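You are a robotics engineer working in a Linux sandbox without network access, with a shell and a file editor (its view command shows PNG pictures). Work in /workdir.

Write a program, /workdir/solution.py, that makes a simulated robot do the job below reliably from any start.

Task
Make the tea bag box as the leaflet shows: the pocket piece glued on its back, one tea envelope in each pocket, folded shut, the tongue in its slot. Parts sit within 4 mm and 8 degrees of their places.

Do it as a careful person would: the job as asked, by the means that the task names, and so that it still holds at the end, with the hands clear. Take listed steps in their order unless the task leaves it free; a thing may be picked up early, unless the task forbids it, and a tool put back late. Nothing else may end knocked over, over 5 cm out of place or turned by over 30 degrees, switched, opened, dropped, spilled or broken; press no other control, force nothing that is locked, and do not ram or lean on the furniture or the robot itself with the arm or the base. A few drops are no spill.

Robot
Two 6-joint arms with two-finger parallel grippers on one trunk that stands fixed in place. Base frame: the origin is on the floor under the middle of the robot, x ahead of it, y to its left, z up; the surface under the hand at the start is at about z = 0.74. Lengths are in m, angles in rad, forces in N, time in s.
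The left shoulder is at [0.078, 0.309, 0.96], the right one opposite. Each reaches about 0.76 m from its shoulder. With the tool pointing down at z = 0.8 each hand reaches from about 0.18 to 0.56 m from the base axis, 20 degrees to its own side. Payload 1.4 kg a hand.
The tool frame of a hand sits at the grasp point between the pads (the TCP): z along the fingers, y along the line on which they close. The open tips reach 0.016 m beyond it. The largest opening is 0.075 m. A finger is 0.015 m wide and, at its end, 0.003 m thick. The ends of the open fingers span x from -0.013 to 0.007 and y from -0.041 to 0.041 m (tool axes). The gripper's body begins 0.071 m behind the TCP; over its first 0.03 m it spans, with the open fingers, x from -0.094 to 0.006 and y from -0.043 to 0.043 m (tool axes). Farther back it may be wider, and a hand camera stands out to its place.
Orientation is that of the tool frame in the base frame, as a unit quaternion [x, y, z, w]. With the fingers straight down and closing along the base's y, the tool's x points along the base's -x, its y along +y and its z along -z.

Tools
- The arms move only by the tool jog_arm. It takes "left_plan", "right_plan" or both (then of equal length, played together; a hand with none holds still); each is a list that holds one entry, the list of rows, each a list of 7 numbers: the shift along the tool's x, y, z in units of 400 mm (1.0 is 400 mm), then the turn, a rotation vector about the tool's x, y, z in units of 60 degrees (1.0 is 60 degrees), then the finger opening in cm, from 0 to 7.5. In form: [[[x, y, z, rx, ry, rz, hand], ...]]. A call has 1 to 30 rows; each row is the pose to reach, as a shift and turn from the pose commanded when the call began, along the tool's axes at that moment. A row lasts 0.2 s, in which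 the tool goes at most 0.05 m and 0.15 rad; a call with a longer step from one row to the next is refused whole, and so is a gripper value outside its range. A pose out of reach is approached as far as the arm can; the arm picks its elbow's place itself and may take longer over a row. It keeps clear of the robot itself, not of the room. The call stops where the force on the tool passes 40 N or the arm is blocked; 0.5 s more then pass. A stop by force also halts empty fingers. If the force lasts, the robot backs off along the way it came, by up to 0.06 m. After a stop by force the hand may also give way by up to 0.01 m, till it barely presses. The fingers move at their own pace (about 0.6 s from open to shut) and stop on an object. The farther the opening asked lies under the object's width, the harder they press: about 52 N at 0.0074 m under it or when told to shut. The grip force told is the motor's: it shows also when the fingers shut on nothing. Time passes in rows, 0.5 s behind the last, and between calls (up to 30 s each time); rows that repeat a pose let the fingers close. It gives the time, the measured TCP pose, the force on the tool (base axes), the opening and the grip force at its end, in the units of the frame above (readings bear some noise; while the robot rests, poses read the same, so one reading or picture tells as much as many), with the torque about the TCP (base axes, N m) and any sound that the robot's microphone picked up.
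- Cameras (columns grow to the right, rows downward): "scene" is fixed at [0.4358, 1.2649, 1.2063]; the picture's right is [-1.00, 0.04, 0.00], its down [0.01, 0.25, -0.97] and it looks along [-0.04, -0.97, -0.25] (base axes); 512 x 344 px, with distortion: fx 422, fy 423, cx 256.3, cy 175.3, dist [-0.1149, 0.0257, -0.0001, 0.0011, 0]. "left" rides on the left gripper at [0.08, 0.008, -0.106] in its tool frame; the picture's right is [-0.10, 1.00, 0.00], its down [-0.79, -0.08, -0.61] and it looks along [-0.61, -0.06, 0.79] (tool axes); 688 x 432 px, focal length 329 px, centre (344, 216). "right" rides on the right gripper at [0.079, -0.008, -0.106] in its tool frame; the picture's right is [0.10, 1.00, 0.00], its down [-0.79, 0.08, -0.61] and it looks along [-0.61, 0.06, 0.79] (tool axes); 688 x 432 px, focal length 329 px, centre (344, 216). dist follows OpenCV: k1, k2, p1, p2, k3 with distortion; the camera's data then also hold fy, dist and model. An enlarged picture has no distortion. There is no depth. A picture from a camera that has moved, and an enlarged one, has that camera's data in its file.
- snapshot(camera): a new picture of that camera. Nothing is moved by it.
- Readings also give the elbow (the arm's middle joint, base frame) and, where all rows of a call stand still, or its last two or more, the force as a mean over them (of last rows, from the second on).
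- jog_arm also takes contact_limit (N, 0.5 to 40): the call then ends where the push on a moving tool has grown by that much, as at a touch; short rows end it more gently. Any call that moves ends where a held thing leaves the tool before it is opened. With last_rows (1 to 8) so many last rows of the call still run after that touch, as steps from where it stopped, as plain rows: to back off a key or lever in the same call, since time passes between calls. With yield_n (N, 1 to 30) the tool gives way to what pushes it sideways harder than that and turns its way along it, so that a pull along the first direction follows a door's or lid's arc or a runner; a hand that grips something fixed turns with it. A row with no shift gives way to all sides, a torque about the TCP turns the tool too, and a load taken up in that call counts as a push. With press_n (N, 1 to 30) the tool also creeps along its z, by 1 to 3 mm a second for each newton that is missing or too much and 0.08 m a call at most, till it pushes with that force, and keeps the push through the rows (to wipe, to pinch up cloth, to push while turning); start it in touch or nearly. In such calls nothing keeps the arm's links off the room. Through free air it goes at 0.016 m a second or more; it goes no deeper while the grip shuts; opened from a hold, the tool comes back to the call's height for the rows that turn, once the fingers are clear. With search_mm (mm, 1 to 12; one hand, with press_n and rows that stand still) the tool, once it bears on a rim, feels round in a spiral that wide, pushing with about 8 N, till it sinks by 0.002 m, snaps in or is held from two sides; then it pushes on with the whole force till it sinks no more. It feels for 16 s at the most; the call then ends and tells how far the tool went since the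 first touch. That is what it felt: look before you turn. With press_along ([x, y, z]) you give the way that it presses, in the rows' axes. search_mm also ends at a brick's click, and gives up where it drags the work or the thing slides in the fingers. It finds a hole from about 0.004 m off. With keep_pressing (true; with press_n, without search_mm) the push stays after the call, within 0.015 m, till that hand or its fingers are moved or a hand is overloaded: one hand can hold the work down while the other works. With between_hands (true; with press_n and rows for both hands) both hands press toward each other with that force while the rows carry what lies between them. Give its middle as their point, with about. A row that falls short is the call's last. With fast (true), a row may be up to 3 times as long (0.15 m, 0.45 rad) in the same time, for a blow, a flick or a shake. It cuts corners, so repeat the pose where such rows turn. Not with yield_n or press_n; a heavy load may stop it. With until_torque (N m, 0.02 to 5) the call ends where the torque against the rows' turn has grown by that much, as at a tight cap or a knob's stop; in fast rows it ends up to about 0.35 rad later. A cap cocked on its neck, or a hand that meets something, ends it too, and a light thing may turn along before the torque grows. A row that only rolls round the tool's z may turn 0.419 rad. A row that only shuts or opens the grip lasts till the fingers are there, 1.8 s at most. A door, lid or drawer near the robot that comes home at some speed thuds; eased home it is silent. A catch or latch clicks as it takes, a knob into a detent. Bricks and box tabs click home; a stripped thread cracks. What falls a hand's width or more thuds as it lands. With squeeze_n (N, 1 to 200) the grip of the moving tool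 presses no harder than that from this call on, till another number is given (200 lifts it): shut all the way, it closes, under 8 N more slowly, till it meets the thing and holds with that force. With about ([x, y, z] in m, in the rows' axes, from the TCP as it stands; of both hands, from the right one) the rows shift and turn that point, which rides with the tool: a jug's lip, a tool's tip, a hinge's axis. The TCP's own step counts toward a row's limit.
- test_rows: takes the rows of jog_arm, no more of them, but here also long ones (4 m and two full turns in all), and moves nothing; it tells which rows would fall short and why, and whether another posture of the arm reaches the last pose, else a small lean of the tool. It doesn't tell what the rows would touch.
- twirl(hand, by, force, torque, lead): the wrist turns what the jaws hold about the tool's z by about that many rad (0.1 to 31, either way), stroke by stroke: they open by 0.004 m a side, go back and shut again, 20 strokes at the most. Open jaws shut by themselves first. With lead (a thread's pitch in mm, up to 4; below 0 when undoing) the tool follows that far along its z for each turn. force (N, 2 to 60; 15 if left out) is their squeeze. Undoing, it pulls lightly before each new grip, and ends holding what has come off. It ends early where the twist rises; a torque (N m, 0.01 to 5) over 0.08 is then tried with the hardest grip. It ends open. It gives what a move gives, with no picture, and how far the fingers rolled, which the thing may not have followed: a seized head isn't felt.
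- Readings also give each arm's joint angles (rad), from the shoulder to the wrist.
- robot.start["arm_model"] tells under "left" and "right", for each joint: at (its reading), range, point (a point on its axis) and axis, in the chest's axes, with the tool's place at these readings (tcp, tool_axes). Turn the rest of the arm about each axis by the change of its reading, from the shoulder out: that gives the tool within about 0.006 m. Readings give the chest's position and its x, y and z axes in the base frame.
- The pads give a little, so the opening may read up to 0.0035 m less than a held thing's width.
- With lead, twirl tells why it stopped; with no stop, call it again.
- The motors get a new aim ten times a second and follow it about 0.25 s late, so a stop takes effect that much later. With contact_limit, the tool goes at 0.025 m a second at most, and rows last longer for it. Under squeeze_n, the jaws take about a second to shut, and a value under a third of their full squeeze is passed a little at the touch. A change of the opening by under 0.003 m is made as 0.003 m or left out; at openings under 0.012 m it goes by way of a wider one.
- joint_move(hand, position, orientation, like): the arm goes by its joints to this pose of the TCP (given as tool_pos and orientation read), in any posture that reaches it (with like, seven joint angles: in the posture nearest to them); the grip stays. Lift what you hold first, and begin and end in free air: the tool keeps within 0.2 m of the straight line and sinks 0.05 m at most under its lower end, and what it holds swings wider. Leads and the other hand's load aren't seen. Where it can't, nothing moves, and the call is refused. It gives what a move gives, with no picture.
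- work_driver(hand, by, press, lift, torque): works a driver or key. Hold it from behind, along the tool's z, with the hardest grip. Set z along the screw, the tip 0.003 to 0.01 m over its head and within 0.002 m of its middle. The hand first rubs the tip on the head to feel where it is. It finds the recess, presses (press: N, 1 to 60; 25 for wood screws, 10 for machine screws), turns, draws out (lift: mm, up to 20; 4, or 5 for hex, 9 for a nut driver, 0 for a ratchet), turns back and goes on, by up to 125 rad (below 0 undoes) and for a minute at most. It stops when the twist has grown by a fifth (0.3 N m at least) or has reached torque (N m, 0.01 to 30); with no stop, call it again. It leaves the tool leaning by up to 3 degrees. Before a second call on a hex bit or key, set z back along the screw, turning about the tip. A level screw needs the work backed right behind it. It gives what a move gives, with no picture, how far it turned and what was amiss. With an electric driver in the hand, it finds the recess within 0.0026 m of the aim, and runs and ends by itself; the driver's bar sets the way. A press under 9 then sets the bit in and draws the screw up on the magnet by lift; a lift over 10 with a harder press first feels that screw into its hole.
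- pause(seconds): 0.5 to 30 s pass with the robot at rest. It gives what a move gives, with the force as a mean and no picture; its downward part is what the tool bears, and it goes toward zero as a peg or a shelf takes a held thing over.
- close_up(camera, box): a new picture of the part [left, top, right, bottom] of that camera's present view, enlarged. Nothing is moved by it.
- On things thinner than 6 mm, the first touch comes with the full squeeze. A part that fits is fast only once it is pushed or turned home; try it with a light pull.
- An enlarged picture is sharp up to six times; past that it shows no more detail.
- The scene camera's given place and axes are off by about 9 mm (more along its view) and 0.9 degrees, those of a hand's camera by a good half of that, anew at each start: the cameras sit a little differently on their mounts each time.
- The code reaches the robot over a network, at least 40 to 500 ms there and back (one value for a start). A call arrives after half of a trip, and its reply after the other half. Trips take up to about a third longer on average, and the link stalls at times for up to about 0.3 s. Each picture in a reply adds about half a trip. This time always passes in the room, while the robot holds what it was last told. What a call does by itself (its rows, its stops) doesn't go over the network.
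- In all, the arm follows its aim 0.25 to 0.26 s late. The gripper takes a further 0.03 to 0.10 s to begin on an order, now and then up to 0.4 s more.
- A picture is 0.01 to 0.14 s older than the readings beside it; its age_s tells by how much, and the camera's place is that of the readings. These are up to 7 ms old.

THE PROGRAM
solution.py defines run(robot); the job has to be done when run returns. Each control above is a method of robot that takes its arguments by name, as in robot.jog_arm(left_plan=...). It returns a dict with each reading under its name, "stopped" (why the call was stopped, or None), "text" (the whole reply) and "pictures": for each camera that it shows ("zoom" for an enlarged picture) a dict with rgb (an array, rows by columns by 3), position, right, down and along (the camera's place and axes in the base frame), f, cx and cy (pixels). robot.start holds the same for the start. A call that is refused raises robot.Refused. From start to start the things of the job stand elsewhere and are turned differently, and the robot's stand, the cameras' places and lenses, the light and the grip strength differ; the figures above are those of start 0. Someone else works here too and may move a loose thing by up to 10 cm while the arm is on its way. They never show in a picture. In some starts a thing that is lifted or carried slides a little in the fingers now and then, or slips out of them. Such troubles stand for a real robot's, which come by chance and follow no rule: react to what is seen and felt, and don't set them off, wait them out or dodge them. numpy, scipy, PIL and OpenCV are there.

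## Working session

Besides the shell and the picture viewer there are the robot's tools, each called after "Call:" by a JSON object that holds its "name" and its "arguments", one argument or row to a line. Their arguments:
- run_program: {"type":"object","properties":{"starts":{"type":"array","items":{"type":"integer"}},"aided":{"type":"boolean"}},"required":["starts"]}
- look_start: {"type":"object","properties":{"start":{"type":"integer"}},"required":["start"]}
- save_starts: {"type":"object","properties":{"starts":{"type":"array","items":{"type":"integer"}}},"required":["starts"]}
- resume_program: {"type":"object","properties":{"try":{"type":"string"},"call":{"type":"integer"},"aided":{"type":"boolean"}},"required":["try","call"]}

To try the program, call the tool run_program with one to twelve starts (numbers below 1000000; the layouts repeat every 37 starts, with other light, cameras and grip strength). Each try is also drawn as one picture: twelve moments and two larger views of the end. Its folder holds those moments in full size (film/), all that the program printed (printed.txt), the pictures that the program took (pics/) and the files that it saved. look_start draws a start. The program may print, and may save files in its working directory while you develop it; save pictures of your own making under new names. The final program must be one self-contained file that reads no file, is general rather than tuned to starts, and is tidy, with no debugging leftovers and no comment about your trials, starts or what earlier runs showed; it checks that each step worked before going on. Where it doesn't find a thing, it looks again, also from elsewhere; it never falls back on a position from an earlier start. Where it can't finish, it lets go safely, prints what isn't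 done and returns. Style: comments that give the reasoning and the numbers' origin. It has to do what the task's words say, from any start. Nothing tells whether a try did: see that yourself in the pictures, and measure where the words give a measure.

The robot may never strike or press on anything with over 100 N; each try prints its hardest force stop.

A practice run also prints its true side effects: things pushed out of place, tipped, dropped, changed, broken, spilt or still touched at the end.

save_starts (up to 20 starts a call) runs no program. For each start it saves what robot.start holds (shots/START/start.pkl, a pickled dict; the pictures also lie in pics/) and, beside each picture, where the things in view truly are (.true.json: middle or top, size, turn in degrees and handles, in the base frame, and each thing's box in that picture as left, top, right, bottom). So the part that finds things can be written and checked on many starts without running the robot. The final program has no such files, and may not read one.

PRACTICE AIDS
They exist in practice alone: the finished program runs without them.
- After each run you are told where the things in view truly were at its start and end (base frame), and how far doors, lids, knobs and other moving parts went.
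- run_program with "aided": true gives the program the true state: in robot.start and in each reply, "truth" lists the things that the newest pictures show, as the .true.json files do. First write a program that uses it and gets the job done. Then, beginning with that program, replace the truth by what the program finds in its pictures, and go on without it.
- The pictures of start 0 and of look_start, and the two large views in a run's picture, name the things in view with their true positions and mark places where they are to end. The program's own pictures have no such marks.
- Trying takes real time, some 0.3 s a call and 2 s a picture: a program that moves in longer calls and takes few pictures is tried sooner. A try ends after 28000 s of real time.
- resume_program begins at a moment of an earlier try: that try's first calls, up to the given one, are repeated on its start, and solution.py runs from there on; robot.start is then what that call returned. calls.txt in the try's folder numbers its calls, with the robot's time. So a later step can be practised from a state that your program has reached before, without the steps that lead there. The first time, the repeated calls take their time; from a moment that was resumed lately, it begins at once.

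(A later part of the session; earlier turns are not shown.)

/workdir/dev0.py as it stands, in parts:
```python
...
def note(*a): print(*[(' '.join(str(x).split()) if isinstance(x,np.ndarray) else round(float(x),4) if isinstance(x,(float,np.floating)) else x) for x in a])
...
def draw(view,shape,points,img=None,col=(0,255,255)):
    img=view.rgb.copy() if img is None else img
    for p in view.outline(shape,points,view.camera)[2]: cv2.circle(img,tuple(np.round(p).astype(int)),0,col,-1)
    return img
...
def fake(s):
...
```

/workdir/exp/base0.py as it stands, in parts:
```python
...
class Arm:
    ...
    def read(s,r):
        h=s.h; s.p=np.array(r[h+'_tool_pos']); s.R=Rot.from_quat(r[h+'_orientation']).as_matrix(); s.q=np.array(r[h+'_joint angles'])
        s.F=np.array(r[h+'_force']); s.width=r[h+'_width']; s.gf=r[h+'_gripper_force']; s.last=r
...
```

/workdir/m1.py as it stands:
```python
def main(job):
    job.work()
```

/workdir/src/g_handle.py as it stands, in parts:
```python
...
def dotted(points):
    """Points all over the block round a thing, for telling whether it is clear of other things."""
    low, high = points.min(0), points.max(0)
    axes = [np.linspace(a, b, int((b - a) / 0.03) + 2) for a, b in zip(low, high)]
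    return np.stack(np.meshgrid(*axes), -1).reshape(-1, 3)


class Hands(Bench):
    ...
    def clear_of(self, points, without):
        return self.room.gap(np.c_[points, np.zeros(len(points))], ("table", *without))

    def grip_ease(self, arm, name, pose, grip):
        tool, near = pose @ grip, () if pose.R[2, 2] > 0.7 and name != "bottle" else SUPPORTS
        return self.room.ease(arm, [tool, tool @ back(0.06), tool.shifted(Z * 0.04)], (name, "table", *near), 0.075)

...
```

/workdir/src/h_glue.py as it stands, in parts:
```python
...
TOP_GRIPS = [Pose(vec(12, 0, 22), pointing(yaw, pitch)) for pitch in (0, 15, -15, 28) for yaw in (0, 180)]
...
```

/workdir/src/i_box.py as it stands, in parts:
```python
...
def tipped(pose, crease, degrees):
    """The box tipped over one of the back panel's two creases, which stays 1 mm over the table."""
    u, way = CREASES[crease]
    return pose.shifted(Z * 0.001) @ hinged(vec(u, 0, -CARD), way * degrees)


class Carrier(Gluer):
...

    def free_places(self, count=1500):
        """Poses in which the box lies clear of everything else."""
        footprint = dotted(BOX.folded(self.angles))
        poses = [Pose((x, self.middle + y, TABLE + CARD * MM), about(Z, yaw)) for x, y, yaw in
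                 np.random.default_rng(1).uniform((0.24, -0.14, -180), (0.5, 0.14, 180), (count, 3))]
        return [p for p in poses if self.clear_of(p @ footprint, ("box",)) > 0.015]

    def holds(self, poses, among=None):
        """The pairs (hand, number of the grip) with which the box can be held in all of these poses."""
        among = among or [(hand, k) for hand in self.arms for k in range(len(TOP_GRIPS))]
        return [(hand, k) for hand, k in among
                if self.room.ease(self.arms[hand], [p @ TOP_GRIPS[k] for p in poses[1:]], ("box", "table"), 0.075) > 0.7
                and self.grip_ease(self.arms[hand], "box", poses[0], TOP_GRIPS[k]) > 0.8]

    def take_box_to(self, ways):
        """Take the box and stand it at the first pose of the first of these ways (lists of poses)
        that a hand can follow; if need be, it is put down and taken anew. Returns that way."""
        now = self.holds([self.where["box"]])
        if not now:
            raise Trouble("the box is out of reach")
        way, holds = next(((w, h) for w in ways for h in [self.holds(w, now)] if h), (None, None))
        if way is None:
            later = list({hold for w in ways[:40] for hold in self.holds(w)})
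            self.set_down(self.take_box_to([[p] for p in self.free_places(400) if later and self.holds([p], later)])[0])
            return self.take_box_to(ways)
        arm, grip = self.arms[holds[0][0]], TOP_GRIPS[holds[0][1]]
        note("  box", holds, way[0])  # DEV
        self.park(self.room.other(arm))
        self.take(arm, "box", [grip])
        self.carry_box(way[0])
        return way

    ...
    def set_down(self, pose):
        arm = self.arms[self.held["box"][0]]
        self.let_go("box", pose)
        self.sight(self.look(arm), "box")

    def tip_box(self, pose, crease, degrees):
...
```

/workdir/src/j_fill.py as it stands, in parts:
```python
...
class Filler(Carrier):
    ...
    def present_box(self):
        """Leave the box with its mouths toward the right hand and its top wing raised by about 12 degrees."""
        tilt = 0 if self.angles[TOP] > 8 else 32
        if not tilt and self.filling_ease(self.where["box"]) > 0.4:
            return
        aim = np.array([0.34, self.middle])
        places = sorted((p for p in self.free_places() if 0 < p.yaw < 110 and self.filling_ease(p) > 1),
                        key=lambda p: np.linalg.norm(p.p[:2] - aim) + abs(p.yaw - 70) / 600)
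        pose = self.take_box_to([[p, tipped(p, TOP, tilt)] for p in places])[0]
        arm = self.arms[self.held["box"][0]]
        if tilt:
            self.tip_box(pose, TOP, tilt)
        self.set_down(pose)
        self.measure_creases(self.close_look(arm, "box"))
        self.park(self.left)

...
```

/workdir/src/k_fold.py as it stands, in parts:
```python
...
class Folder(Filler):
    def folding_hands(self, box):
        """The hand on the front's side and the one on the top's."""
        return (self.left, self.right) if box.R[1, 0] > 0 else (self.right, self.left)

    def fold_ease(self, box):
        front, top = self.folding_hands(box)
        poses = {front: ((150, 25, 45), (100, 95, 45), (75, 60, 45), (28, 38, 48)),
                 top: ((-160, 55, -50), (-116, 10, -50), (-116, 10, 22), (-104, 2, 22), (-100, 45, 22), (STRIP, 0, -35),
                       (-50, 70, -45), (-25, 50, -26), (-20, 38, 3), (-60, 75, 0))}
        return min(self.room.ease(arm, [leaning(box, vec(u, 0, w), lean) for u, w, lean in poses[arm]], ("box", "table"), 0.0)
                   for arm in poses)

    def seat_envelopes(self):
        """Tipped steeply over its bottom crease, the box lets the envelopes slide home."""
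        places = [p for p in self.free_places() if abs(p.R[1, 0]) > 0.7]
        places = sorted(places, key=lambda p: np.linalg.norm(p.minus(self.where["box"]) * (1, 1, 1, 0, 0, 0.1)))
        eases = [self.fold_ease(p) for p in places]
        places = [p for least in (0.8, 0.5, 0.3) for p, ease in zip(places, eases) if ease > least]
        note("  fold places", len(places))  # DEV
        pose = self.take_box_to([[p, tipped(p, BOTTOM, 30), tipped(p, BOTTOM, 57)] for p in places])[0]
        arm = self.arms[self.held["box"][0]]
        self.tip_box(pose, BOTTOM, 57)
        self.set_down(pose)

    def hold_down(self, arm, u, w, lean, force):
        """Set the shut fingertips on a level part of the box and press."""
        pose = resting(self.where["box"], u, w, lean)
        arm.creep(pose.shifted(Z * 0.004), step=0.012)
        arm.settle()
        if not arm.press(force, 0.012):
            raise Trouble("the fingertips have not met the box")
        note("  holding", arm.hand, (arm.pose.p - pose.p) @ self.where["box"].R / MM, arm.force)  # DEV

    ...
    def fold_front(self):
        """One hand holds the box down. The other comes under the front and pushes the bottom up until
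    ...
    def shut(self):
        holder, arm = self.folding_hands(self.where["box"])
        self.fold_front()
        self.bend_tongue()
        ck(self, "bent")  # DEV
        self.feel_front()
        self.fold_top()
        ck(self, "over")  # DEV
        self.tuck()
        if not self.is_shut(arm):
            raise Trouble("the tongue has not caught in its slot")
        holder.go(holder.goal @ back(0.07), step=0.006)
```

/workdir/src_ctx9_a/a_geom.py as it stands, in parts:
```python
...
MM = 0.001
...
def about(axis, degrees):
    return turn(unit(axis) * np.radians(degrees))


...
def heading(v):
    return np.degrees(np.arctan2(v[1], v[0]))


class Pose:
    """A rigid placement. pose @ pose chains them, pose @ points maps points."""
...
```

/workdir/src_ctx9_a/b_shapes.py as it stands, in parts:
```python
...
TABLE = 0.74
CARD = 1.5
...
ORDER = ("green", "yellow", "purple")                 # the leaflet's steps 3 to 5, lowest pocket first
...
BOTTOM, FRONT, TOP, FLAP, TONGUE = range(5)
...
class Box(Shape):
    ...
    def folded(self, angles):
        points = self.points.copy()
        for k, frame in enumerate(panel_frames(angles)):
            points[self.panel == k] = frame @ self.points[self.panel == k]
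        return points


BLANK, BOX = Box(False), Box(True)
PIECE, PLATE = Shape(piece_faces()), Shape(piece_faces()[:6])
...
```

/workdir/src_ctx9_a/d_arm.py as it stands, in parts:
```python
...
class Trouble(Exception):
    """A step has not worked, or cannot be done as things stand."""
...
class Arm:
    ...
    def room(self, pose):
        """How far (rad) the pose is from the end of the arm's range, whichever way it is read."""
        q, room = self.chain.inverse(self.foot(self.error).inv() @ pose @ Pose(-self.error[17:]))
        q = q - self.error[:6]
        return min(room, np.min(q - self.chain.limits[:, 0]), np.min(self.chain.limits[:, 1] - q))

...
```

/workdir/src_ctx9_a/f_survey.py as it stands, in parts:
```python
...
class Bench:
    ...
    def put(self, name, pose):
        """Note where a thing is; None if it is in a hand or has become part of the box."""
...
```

```bash
cd /workdir; cat > ed.py <<'E'
def sub(p,old,new,cnt=1):
    p='/workdir/src/'+p; s=open(p).read(); assert old in s,(p,old); open(p,'w').write(s.replace(old,new,cnt))
def cut(p,a,b,new):
    p='/workdir/src/'+p; s=open(p).read(); i=s.index(a); j=s.index(b,i) if b else len(s); open(p,'w').write(s[:i]+new+s[j:])
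E
python3 - <<'E'
from ed import *
cut('i_box.py','    def free_places','    def holds','''    def places(self, ease=lambda pose: 1.0, yaws=((-180, 180),)):
        """Poses in which the box lies clear of everything else and that have about the greatest ease, for
        some ranges of its heading. Each round of the search draws new poses round the best ones so far."""
        rng, footprint, everything = np.random.default_rng(1), dotted(BOX.folded(self.angles)), []

        def rated(draw):
            pose = Pose((*draw[:2], TABLE + CARD * MM), about(Z, draw[2]))
            clear = self.clear_of(pose @ footprint, ("box",)) / 0.012
            return min(clear, ease(pose), 1.5) if clear > 0 else clear - 10, draw, pose

        for low, high in yaws:
            low, high = (0.24, self.middle - 0.14, low), (0.5, self.middle + 0.14, high)
            found = [rated(draw) for draw in rng.uniform(low, high, (400, 3))]
            for spread in (1, 0.6, 0.35, 0.2):
                best = [draw for _, draw, _ in sorted(found, key=lambda entry: -entry[0])[:8]]
                found += [rated(draw) for draw in np.clip(rng.normal(best * 8, np.array((0.03, 0.03, 15)) * spread), low, high)]
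            everything += found
        everything.sort(key=lambda entry: -entry[0])
        note("  places", everything[0][0])  # DEV
        return [pose for value, _, pose in everything if value > max(0.15, 0.75 * min(everything[0][0], 1.3))]

''')
cut('i_box.py','    def take_box_to','        note("  box", holds','''    def take_box_to(self, ways, regrip=True):
        """Take the box and stand it at the first pose of the first of these ways (lists of poses)
        that a hand can follow; if need be, it is put down and taken anew. Returns that way."""
        now = self.holds([self.where["box"]], least=0.8) or self.holds([self.where["box"]], least=0.2)
        if not now:
            raise Trouble("the box is out of reach")
        way, holds = next(((w, h) for w in ways for h in [self.holds(w, now)] if h), (None, None))
        if way is None:
            later = list({hold for w in ways[:60] for hold in self.holds(w)})
            if not later or not regrip:
                raise Trouble("there is no place for the box")
            self.set_down(self.take_box_to([[p] for p in self.places() if self.holds([p], later, 1)], False)[0])
            return self.take_box_to(ways, False)
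        arm, grip = self.arms[holds[0][0]], TOP_GRIPS[holds[0][1]]
''')
cut('i_box.py','    def holds','    def take_box_to','''    def holds(self, poses, among=None, least=0.7):
        """The pairs (hand, number of the grip) with which the box can be held in all of these poses."""
        def ease(arm, grip):
            return min(self.room.ease(arm, [p @ grip for p in poses[1:]], ("box", "table"), 0.075), self.grip_ease(arm, "box", poses[0], grip))

        among = among or [(hand, k) for hand in self.arms for k in range(len(TOP_GRIPS))]
        return [(hand, k) for hand, k in among if ease(self.arms[hand], TOP_GRIPS[k]) > least]

''')
cut('j_fill.py','        aim = np.array([0.34','        pose = self.take_box_to','''        places = sorted(self.places(self.filling_ease, [(0, 110)]),
                        key=lambda p: np.linalg.norm(p.p[:2] - (0.34, self.middle)) + abs(p.yaw - 70) / 600)
''')
cut('k_fold.py','        places = [p for p in self.free_places() if abs','    def hold_down','''        folding = self.places(self.fold_ease, [(55, 125), (-125, -55)])
        pose = self.take_box_to([[p, tipped(p, BOTTOM, 30), tipped(p, BOTTOM, 57)] for p in folding + self.places()])[0]
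        self.tip_box(pose, BOTTOM, 57)
        self.set_down(pose)

    def place_for_folding(self):
        folding = self.places(self.fold_ease, [(55, 125), (-125, -55)])
        if not folding or self.fold_ease(self.where["box"]) < 0.5 * min(self.fold_ease(folding[0]), 1.2):
            self.set_down(self.take_box_to([[p] for p in folding])[0])

''')
sub('k_fold.py','''        holder, arm = self.folding_hands(self.where["box"])
        self.fold_front()
''','''        self.place_for_folding()
        holder, arm = self.folding_hands(self.where["box"])
        self.fold_front()
''')
sub('l_job.py','self.free_places()','self.places()')
E
cat > t35.py <<'E'
exec(open('dev0.py').read())
_n=note; note=lambda *a:None
for s in range(20):
    job=fake(s); t=time.process_time(); b=job.where['box']
    job.put('piece',None); job.glued=True; job.put('box',b)
    places=sorted(job.places(job.filling_ease,[(0,110)]),key=lambda p: np.linalg.norm(p.p[:2] - (0.34, job.middle)) + abs(p.yaw - 70) / 600)
    now=job.holds([b],least=.8); d=[p for p in places[:60] if now and job.holds([p,tipped(p,TOP,32)],now)]; b=(d or places)[0]
    for n in ORDER: job.put(n,None)
    job.angles[TOP]=12; job.put('box',b); now=job.holds([b],least=.8)
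    fp=job.places(job.fold_ease,[(55,125),(-125,-55)])
    ok=[p for p in fp if job.holds([p,tipped(p,BOTTOM,30),tipped(p,BOTTOM,57)],now)]; ok2=[p for p in fp if job.holds([p],now)]
    print('%2d'%s,'fill',len(places),len(d),b.p[:2],'%.0f'%b.yaw,'fold',len(fp),'%.2f'%job.fold_ease(fp[0]),'%.0f'%fp[0].yaw,'tip',len(ok),['%.2f %.0f'%(job.fold_ease(p),p.yaw) for p in ok[:1]],'direct',len(ok2),'t %.0f'%(time.process_time()-t))
E
python3 t35.py; python3 build.py m1.py
```

```text
 0 fill 252 60 [0.32 0.05] 69 fold 151 1.60 108 tip 56 ['1.60 108'] direct 151 t 20
 1 fill 246 60 [0.33 0.04] 64 fold 154 1.61 108 tip 114 ['1.61 108'] direct 154 t 21
 2 fill 188 60 [0.33 0.03] 78 fold 21 1.17 110 tip 21 ['1.17 110'] direct 21 t 14
 3 fill 297 60 [0.34 0.04] 65 fold 45 1.44 111 tip 31 ['1.44 111'] direct 45 t 16
 4 fill 193 59 [0.35 0.12] 76 fold 43 0.53 -83 tip 2 ['0.43 99'] direct 43 t 13
 5 fill 220 60 [0.32 0.01] 69 fold 19 1.08 115 tip 7 ['1.06 112'] direct 19 t 16
 6 fill 383 60 [0.32 0.06] 69 fold 243 1.60 105 tip 80 ['1.60 105'] direct 243 t 25
 7 fill 208 60 [ 0.33 -0.02] 72 fold 13 1.27 104 tip 2 ['1.27 104'] direct 13 t 11
 8 fill 186 60 [ 0.34 -0.01] 68 fold 23 1.30 107 tip 1 ['1.09 103'] direct 23 t 13
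 9 fill 224 46 [ 0.34 -0.06] 74 fold 80 1.66 108 tip 69 ['1.66 108'] direct 80 t 16
10 fill 404 6 [0.38 0.13] 60 fold 236 1.52 90 tip 230 ['1.52 90'] direct 236 t 24
11 fill 177 60 [ 0.33 -0.01] 76 fold 15 1.02 102 tip 3 ['0.89 103'] direct 15 t 12
12 fill 205 60 [0.33 0.1 ] 71 fold 5 0.64 106 tip 5 ['0.64 106'] direct 5 t 11
13 fill 276 60 [0.32 0.03] 70 fold 32 1.13 -79 tip 0 [] direct 32 t 15
14 fill 237 60 [0.34 0.06] 74 fold 42 1.48 115 tip 41 ['1.48 115'] direct 42 t 15
15 fill 283 60 [0.32 0.05] 69 fold 77 1.53 115 tip 63 ['1.53 115'] direct 77 t 17
16 fill 344 60 [ 0.37 -0.07] 63 fold 144 1.63 101 tip 23 ['1.53 107'] direct 144 t 19
17 fill 222 6 [0.33 0.01] 47 fold 110 1.46 113 tip 2 ['1.03 -94'] direct 110 t 16
18 fill 218 60 [0.36 0.05] 74 fold 9 1.04 103 tip 3 ['1.04 103'] direct 9 t 11
19 fill 122 60 [0.34 0.12] 66 fold 116 0.39 -85 tip 116 ['0.39 -85'] direct 116 t 14
```

```bash
cd /workdir; cat > s <<'E'
#!/bin/bash
# summary of all starts of a run
for d in $(ls -d /workdir/runs/${1}*); do echo "== $(basename $d)"; grep -E 'TROUBLE|CRASH|Error|PIECE OFF|  shut [0-9]| bent |heard|end cpu|!!' $d/out.txt | sed 's/box=.*\[\x27  File/ [File/' | cut -c1-${2:-170}; grep DONE $d/out.txt | tail -1 | cut -c1-60; done
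E
chmod +x s
```

```text
(no output)
```

Call:
{"name": "run_program", "arguments": {
  "starts": [1,2,3,4],
  "aided": true
}}

```text
start 1: the program ran to its end; ended at 1676 s after 1082 calls; force stops 0; side effects: cozy front is still touched; picture: runs/068_start1/film.png
truly, at the start (base frame, m): tea bag box middle [0.417, 0.046, 0.741], turned -130.0 degrees; pleated pocket piece middle [0.331, 0.342, 0.792], turned -99.0 degrees; tea envelope middle [0.473, -0.244, 0.782], turned -95.0 degrees; tea envelope middle [0.294, -0.227, 0.782], turned -95.0 degrees; tea envelope middle [0.384, -0.235, 0.782], turned -95.0 degrees; tea bag box front middle [0.319, 0.129, 0.741], turned to 0.0 degrees (shut 90.0, open 0.0); tea bag box bottom middle [0.367, 0.088, 0.741], turned to 0.0 degrees (shut 90.0, open 0.0); sachet board middle [0.384, -0.235, 0.753], turned -95.0 degrees; craft glue middle [0.472, 0.319, 0.814], turned -99.0 degrees; tea bag box top middle [0.467, 0.003, 0.741], turned to 0.0 degrees (shut 90.0, open 0.0); glue board middle [0.388, 0.333, 0.765], turned -99.0 degrees; tea bag box flap middle [0.493, -0.019, 0.741], turned to 0.0 degrees (shut 90.0, open 0.0); tea bag box tongue middle [0.508, -0.032, 0.741], turned to 0.0 degrees (shut 90.0, open 0.0)
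truly, at the end (base frame, m): tea bag box middle [0.429, 0.011, 0.741], turned -9.0 degrees; pleated pocket piece middle [0.429, 0.012, 0.759], turned -9.0 degrees; tea envelope middle [0.425, 0.003, 0.745], turned -9.0 degrees; tea envelope middle [0.426, 0.003, 0.754], turned -9.0 degrees; tea envelope middle [0.426, 0.003, 0.763], turned -9.0 degrees; tea bag box front middle [0.429, 0.011, 0.778], turned to 89.2 degrees (shut 90.0, open 0.0); tea bag box bottom middle [0.422, -0.034, 0.76], turned to 91.6 degrees (shut 90.0, open 0.0); tea bag box top middle [0.439, 0.077, 0.743], turned to 5.2 degrees (shut 90.0, open 0.0); tea bag box flap middle [0.444, 0.111, 0.746], turned to 0.2 degrees (shut 90.0, open 0.0); tea bag box tongue middle [0.446, 0.127, 0.751], turned to 69.1 degrees (shut 90.0, open 0.0); sachet board middle [0.385, -0.228, 0.753], turned -95.0 degrees; leaflet middle [0.724, -0.022, 0.873], turned -78.0 degrees; craft glue middle [0.473, 0.32, 0.814], turned -99.0 degrees; glue board middle [0.388, 0.333, 0.765], turned -99.0 degrees
truly, parts that move: tea bag box front turns from 90 (shut) to 0 (open) degrees: 0 at the start, 0 to 89.4 on the way, 89.2 at the end; tea bag box bottom turns from 90 (shut) to 0 (open) degrees: 0 at the start, 0 to 91.7 on the way, 91.6 at the end; tea bag box top turns from 90 (shut) to 0 (open) degrees: 0 at the start, 0 to 29.4 on the way, 5.2 at the end; tea bag box flap turns from 90 (shut) to 0 (open) degrees: 0 at the start, -2.3 to 7.9 on the way, 0.2 at the end; tea bag box tongue turns from 90 (shut) to 0 (open) degrees: 0 at the start, 0 to 150 on the way, 69.1 at the end
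Trying to fold the box shut: the tongue does not find its slot.

start 2: the program ran to its end; ended at 931 s after 761 calls; force stops 0; side effects: none; picture: runs/068_start2/film.png
truly, at the start (base frame, m): tea bag box middle [0.346, 0.013, 0.741], turned -46.0 degrees; pleated pocket piece middle [0.338, 0.309, 0.792], turned -110.0 degrees; tea envelope middle [0.465, -0.203, 0.782], turned -82.0 degrees; tea envelope middle [0.287, -0.227, 0.782], turned -82.0 degrees; tea envelope middle [0.376, -0.215, 0.782], turned -82.0 degrees; sachet board middle [0.376, -0.215, 0.753], turned -82.0 degrees; tea bag box front middle [0.253, -0.076, 0.741], turned to 0.0 degrees (shut 90.0, open 0.0); tea bag box bottom middle [0.299, -0.032, 0.741], turned to 0.0 degrees (shut 90.0, open 0.0); tea bag box top middle [0.394, 0.059, 0.741], turned to 0.0 degrees (shut 90.0, open 0.0); tea bag box flap middle [0.419, 0.083, 0.741], turned to 0.0 degrees (shut 90.0, open 0.0); tea bag box tongue middle [0.433, 0.096, 0.741], turned to 0.0 degrees (shut 90.0, open 0.0); craft glue middle [0.472, 0.26, 0.814], turned -110.0 degrees; glue board middle [0.392, 0.289, 0.765], turned -110.0 degrees
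truly, at the end (base frame, m): tea bag box middle [0.325, 0.028, 0.741], turned 162.0 degrees; pleated pocket piece middle [0.326, 0.028, 0.759], turned 161.0 degrees; tea envelope middle [0.314, -0.001, 0.752], turned 162.0 degrees; tea envelope middle [0.376, -0.215, 0.782], turned -82.0 degrees; tea bag box front middle [0.366, 0.149, 0.742], turned to 0.1 degrees (shut 90.0, open 0.0); tea bag box bottom middle [0.346, 0.089, 0.741], turned to 0.5 degrees (shut 90.0, open 0.0); craft glue middle [0.472, 0.26, 0.814], turned -106.0 degrees; sachet board middle [0.376, -0.215, 0.753], turned -82.0 degrees; glue board middle [0.392, 0.289, 0.765], turned -110.0 degrees; tea bag box top middle [0.304, -0.035, 0.744], turned to 9.9 degrees (shut 90.0, open 0.0); tea bag box tongue middle [0.288, -0.085, 0.754], turned to -0.0 degrees (shut 90.0, open 0.0); tea bag box flap middle [0.294, -0.067, 0.75], turned to 1.3 degrees (shut 90.0, open 0.0)
truly, parts that move: tea bag box front turns from 90 (shut) to 0 (open) degrees: 0 at the start, 0 to 0.2 on the way, 0.1 at the end; tea bag box bottom turns from 90 (shut) to 0 (open) degrees: 0 at the start, -0.6 to 0.7 on the way, 0.5 at the end; tea bag box top turns from 90 (shut) to 0 (open) degrees: 0 at the start, 0 to 31.7 on the way, 9.9 at the end; tea bag box flap turns from 90 (shut) to 0 (open) degrees: 0 at the start, 0 to 1.4 on the way, 1.3 at the end; tea bag box tongue turns from 90 (shut) to 0 (open) degrees: 0 at the start, 0 to 0 on the way, -0 at the end
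Trying to put the yellow envelope in: the yellow envelope has not gone into its pocket.
Trying to put the yellow envelope in: the yellow has been moved.
Trying to put the yellow envelope in: no room to take the yellow.
Trying to put the yellow envelope in: no room to take the yellow.
Trying to put the yellow envelope in: no room to take the yellow.
Not done: put the yellow envelope in; put the purple envelope in; slide the envelopes home; fold the box shut.

start 3: the program ran to its end; ended at 691 s after 521 calls; force stops 0; side effects: cozy glue is still touched; picture: runs/068_start3/film.png
truly, at the start (base frame, m): tea bag box middle [0.497, 0.048, 0.741], turned -164.0 degrees; pleated pocket piece middle [0.431, 0.317, 0.792], turned -71.0 degrees; tea envelope middle [0.573, -0.21, 0.782], turned -97.0 degrees; tea envelope middle [0.395, -0.188, 0.782], turned -97.0 degrees; tea envelope middle [0.484, -0.199, 0.782], turned -97.0 degrees; sachet board middle [0.484, -0.199, 0.753], turned -97.0 degrees; tea bag box front middle [0.462, 0.172, 0.741], turned to 0.0 degrees (shut 90.0, open 0.0); tea bag box bottom middle [0.479, 0.111, 0.741], turned to 0.0 degrees (shut 90.0, open 0.0); tea bag box tongue middle [0.53, -0.068, 0.741], turned to 0.0 degrees (shut 90.0, open 0.0); tea bag box flap middle [0.524, -0.049, 0.741], turned to 0.0 degrees (shut 90.0, open 0.0); tea bag box top middle [0.515, -0.015, 0.741], turned to 0.0 degrees (shut 90.0, open 0.0); glue board middle [0.486, 0.335, 0.765], turned -71.0 degrees; craft glue middle [0.566, 0.362, 0.814], turned -71.0 degrees
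truly, at the end (base frame, m): tea bag box middle [0.497, 0.048, 0.741], turned -164.0 degrees; pleated pocket piece middle [0.31, 0.191, 0.758], turned -147.0 degrees; tea envelope middle [0.573, -0.21, 0.782], turned -97.0 degrees; tea envelope middle [0.395, -0.188, 0.782], turned -97.0 degrees; tea envelope middle [0.484, -0.199, 0.782], turned -97.0 degrees; craft glue middle [0.519, 0.027, 0.838], turned -111.0 degrees; tea bag box top middle [0.515, -0.015, 0.741], turned to 0.2 degrees (shut 90.0, open 0.0); tea bag box flap middle [0.524, -0.049, 0.741], turned to -0.0 degrees (shut 90.0, open 0.0); tea bag box bottom middle [0.479, 0.111, 0.741], turned to 0.0 degrees (shut 90.0, open 0.0); tea bag box tongue middle [0.53, -0.068, 0.741], turned to -0.0 degrees (shut 90.0, open 0.0); tea bag box front middle [0.462, 0.172, 0.741], turned to -0.0 degrees (shut 90.0, open 0.0); sachet board middle [0.484, -0.199, 0.753], turned -97.0 degrees; leaflet middle [0.817, -0.016, 0.873], turned -76.0 degrees; glue board middle [0.467, 0.33, 0.765], turned -71.0 degrees
truly, parts that move: tea bag box front turns from 90 (shut) to 0 (open) degrees: 0 at the start, 0 to 0 on the way, -0 at the end; tea bag box bottom turns from 90 (shut) to 0 (open) degrees: 0 at the start, 0 to 0 on the way, 0 at the end; tea bag box tongue turns from 90 (shut) to 0 (open) degrees: 0 at the start, 0 to 0 on the way, -0 at the end; tea bag box flap turns from 90 (shut) to 0 (open) degrees: 0 at the start, 0 to 0 on the way, -0 at the end; tea bag box top turns from 90 (shut) to 0 (open) degrees: 0 at the start, 0 to 0.2 on the way, 0.2 at the end
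Trying to spread the glue: the bottle does not go into its holder.
Trying to spread the glue: the box is not where it was.
Trying to spread the glue: the box is not where it was.
Trying to spread the glue: the box is not where it was.
Trying to spread the glue: the box is not where it was.
Not done: spread the glue; set the pocket piece on the back; put the green envelope in; put the yellow envelope in; put the purple envelope in; slide the envelopes home; fold the box shut.

start 4: the program ran to its end; ended at 923 s after 859 calls; force stops 0; side effects: none; picture: runs/068_start4/film.png
truly, at the start (base frame, m): tea bag box middle [0.431, 0.126, 0.741], turned 125.0 degrees; pleated pocket piece middle [0.358, 0.385, 0.792], turned -100.0 degrees; tea envelope middle [0.519, -0.115, 0.782], turned -88.0 degrees; tea envelope middle [0.339, -0.121, 0.782], turned -88.0 degrees; tea envelope middle [0.429, -0.118, 0.782], turned -88.0 degrees; tea bag box top middle [0.377, 0.088, 0.741], turned to 0.0 degrees (shut 90.0, open 0.0); tea bag box flap middle [0.349, 0.068, 0.741], turned to 0.0 degrees (shut 90.0, open 0.0); tea bag box tongue middle [0.333, 0.057, 0.741], turned to 0.0 degrees (shut 90.0, open 0.0); tea bag box bottom middle [0.485, 0.163, 0.741], turned to 0.0 degrees (shut 90.0, open 0.0); craft glue middle [0.499, 0.361, 0.814], turned -100.0 degrees; tea bag box front middle [0.537, 0.199, 0.741], turned to 0.0 degrees (shut 90.0, open 0.0); glue board middle [0.415, 0.375, 0.765], turned -100.0 degrees; sachet board middle [0.429, -0.118, 0.753], turned -88.0 degrees
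truly, at the end (base frame, m): tea bag box middle [0.354, 0.118, 0.741], turned 167.0 degrees; pleated pocket piece middle [0.354, 0.119, 0.759], turned 167.0 degrees; tea envelope middle [0.349, 0.093, 0.746], turned 167.0 degrees; tea envelope middle [0.462, 0.016, 0.742], turned -171.0 degrees; tea envelope middle [0.429, -0.118, 0.782], turned -88.0 degrees; sachet board middle [0.429, -0.118, 0.753], turned -88.0 degrees; tea bag box tongue middle [0.328, 0.003, 0.758], turned to 0.0 degrees (shut 90.0, open 0.0); tea bag box flap middle [0.332, 0.021, 0.754], turned to 1.3 degrees (shut 90.0, open 0.0); tea bag box top middle [0.339, 0.054, 0.745], turned to 13.2 degrees (shut 90.0, open 0.0); tea bag box bottom middle [0.368, 0.182, 0.741], turned to 0.0 degrees (shut 90.0, open 0.0); tea bag box front middle [0.382, 0.243, 0.741], turned to 0.0 degrees (shut 90.0, open 0.0); craft glue middle [0.498, 0.361, 0.814], turned -97.0 degrees; glue board middle [0.415, 0.375, 0.765], turned -100.0 degrees; leaflet middle [0.816, 0.04, 0.873], turned -107.0 degrees
truly, parts that move: tea bag box top turns from 90 (shut) to 0 (open) degrees: 0 at the start, 0 to 30.9 on the way, 13.2 at the end; tea bag box flap turns from 90 (shut) to 0 (open) degrees: 0 at the start, 0 to 1.6 on the way, 1.3 at the end; tea bag box tongue turns from 90 (shut) to 0 (open) degrees: 0 at the start, 0 to 0 on the way, 0 at the end; tea bag box bottom turns from 90 (shut) to 0 (open) degrees: 0 at the start, 0 to 0.1 on the way, 0 at the end; tea bag box front turns from 90 (shut) to 0 (open) degrees: 0 at the start, 0 to 0 on the way, 0 at the end
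Trying to put the yellow envelope in: the yellow envelope has not gone into its pocket.
Trying to put the yellow envelope in: the yellow cannot be brought to its place.
Trying to put the yellow envelope in: the fingers have not met the table.
Trying to put the yellow envelope in: the fingers have not met the table.
Trying to put the yellow envelope in: the fingers have not met the table.
Not done: put the yellow envelope in; put the purple envelope in; slide the envelopes home; fold the box shut.
```

```bash
cd /workdir; ./s 068
```

```text
== 068_start1
#320 t532 PIECE OFFSET 0.82 cam [-28.7 -90.95 174.63] u -0.375 yaw 0.1432 [3.4 2.41]
#923 t1473 bent box=[429.  10. 741.]/-9.0/0 bottom=91.6 front=89.2 tongue=50.2 flap=-1.5 top=5.2 [ 2.9 -1.6 0. ]
#1082 t1674 TROUBLE fold the box shut the tongue does not find its slot box=[429.  11. 741.]/-9.0/0 piece=[429.  12. 759.]/-9.0/0 envelope=[426.   3. 754.]/-9.0/0 envelop
#1082 t1674 end cpu 64.4225
#700 t1139 DONE slide the envelopes home box=[374.  49. 741.
== 068_start2
#407 t499 PIECE OFFSET 0.83 cam [-89.86 4.14 208.15] u 1.075 yaw -0.4297 [8.82 8.7 ]
#622 t764 TROUBLE put the yellow envelope in the yellow envelope has not gone into its pocket box=[325.  29. 745.]/162.0/1 piece=[326.  30. 763.]/162.0/1 envelope=[318.  
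#675 t823 TROUBLE put the yellow envelope in the yellow has been moved  [File "solution.py", line 1222, in take', '    grip = self.approach(arm, name, grips, 0.02)', '  F
#740 t902 TROUBLE put the yellow envelope in no room to take the yellow  [File "solution.py", line 1199, in approach', '    grip = first_good(grips, lambda g: self.grip_e
#749 t916 TROUBLE put the yellow envelope in no room to take the yellow  [File "solution.py", line 1199, in approach', '    grip = first_good(grips, lambda g: self.grip_e
#761 t931 TROUBLE put the yellow envelope in no room to take the yellow  [File "solution.py", line 1199, in approach', '    grip = first_good(grips, lambda g: self.grip_e
#761 t931 end cpu 48.7035
#532 t662 DONE put the green envelope in box=[326.  31. 741.
== 068_start3
#471 t617 TROUBLE spread the glue the bottle does not go into its holder box=[497.  48. 741.]/-164.0/0 piece=[310. 191. 758.]/-147.0/0 envelope=[ 573. -210.  782.]/-97.0/
#488 t642 TROUBLE spread the glue the box is not where it was box=[497.  48. 741.]/-164.0/0 piece=[310. 191. 758.]/-147.0/0 envelope=[ 573. -210.  782.]/-97.0/90 envelope
#498 t656 TROUBLE spread the glue the box is not where it was box=[497.  48. 741.]/-164.0/0 piece=[310. 191. 758.]/-147.0/0 envelope=[ 573. -210.  782.]/-97.0/90 envelope
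#509 t672 TROUBLE spread the glue the box is not where it was box=[497.  48. 741.]/-164.0/0 piece=[310. 191. 758.]/-147.0/0 envelope=[ 573. -210.  782.]/-97.0/90 envelope
#521 t690 TROUBLE spread the glue the box is not where it was box=[497.  48. 741.]/-164.0/0 piece=[310. 191. 758.]/-147.0/0 envelope=[ 573. -210.  782.]/-97.0/90 envelope
#521 t690 end cpu 32.8521
#167 t266 DONE lay the pocket piece ready box=[497.  48. 741
== 068_start4
#318 t384 PIECE OFFSET 0.82 cam [-93.4 9.88 197.88] u 1.125 yaw -0.3342 [4.85 6.24]
#541 t632 TROUBLE put the yellow envelope in the yellow envelope has not gone into its pocket box=[354. 118. 741.]/167.0/0 piece=[354. 119. 759.]/167.0/0 envelope=[349.  
#640 t718 TROUBLE put the yellow envelope in the yellow cannot be brought to its place box=[354. 118. 741.]/167.0/0 piece=[354. 119. 759.]/167.0/0 envelope=[349.  93. 746
#718 t788 TROUBLE put the yellow envelope in the fingers have not met the table box=[354. 118. 741.]/167.0/0 piece=[354. 119. 759.]/167.0/0 envelope=[349.  93. 746.]/167.
#793 t862 TROUBLE put the yellow envelope in the fingers have not met the table box=[354. 118. 741.]/167.0/0 piece=[354. 119. 759.]/167.0/0 envelope=[349.  93. 746.]/167.
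#859 t923 TROUBLE put the yellow envelope in the fingers have not met the table box=[354. 118. 741.]/167.0/0 piece=[354. 119. 759.]/167.0/0 envelope=[349.  93. 746.]/167.
#859 t923 end cpu 43.3667
#448 t531 DONE put the green envelope in box=[355. 118. 741.
```

```bash
cd /workdir && wc -l src/*.py && cat s && cat o
```

```text
   137 src/a_geom.py
   122 src/b_shapes.py
   280 src/c_eyes.py
   207 src/d_arm.py
    98 src/e_room.py
   301 src/f_survey.py
   212 src/g_handle.py
   239 src/h_glue.py
    96 src/i_box.py
    88 src/j_fill.py
   276 src/k_fold.py
    69 src/l_job.py
  2125 total
#!/bin/bash
# summary of all starts of a run
for d in $(ls -d /workdir/runs/${1}*); do echo "== $(basename $d)"; grep -E 'TROUBLE|CRASH|Error|PIECE OFF|  shut [0-9]| bent |heard|end cpu|!!' $d/out.txt | sed 's/box=.*\[\x27  File/ [File/' | cut -c1-${2:-170}; grep DONE $d/out.txt | tail -1 | cut -c1-60; done
#!/bin/bash
# print the log of the newest (or the named) run
d=$(ls -d /workdir/runs/${1}* | tail -1); echo $d; grep -v ' spot \| view \|   left \|   right \|^    \| sight \| unmoved \|  ease ' $d/out.txt | cut -c1-${2:-200}
```

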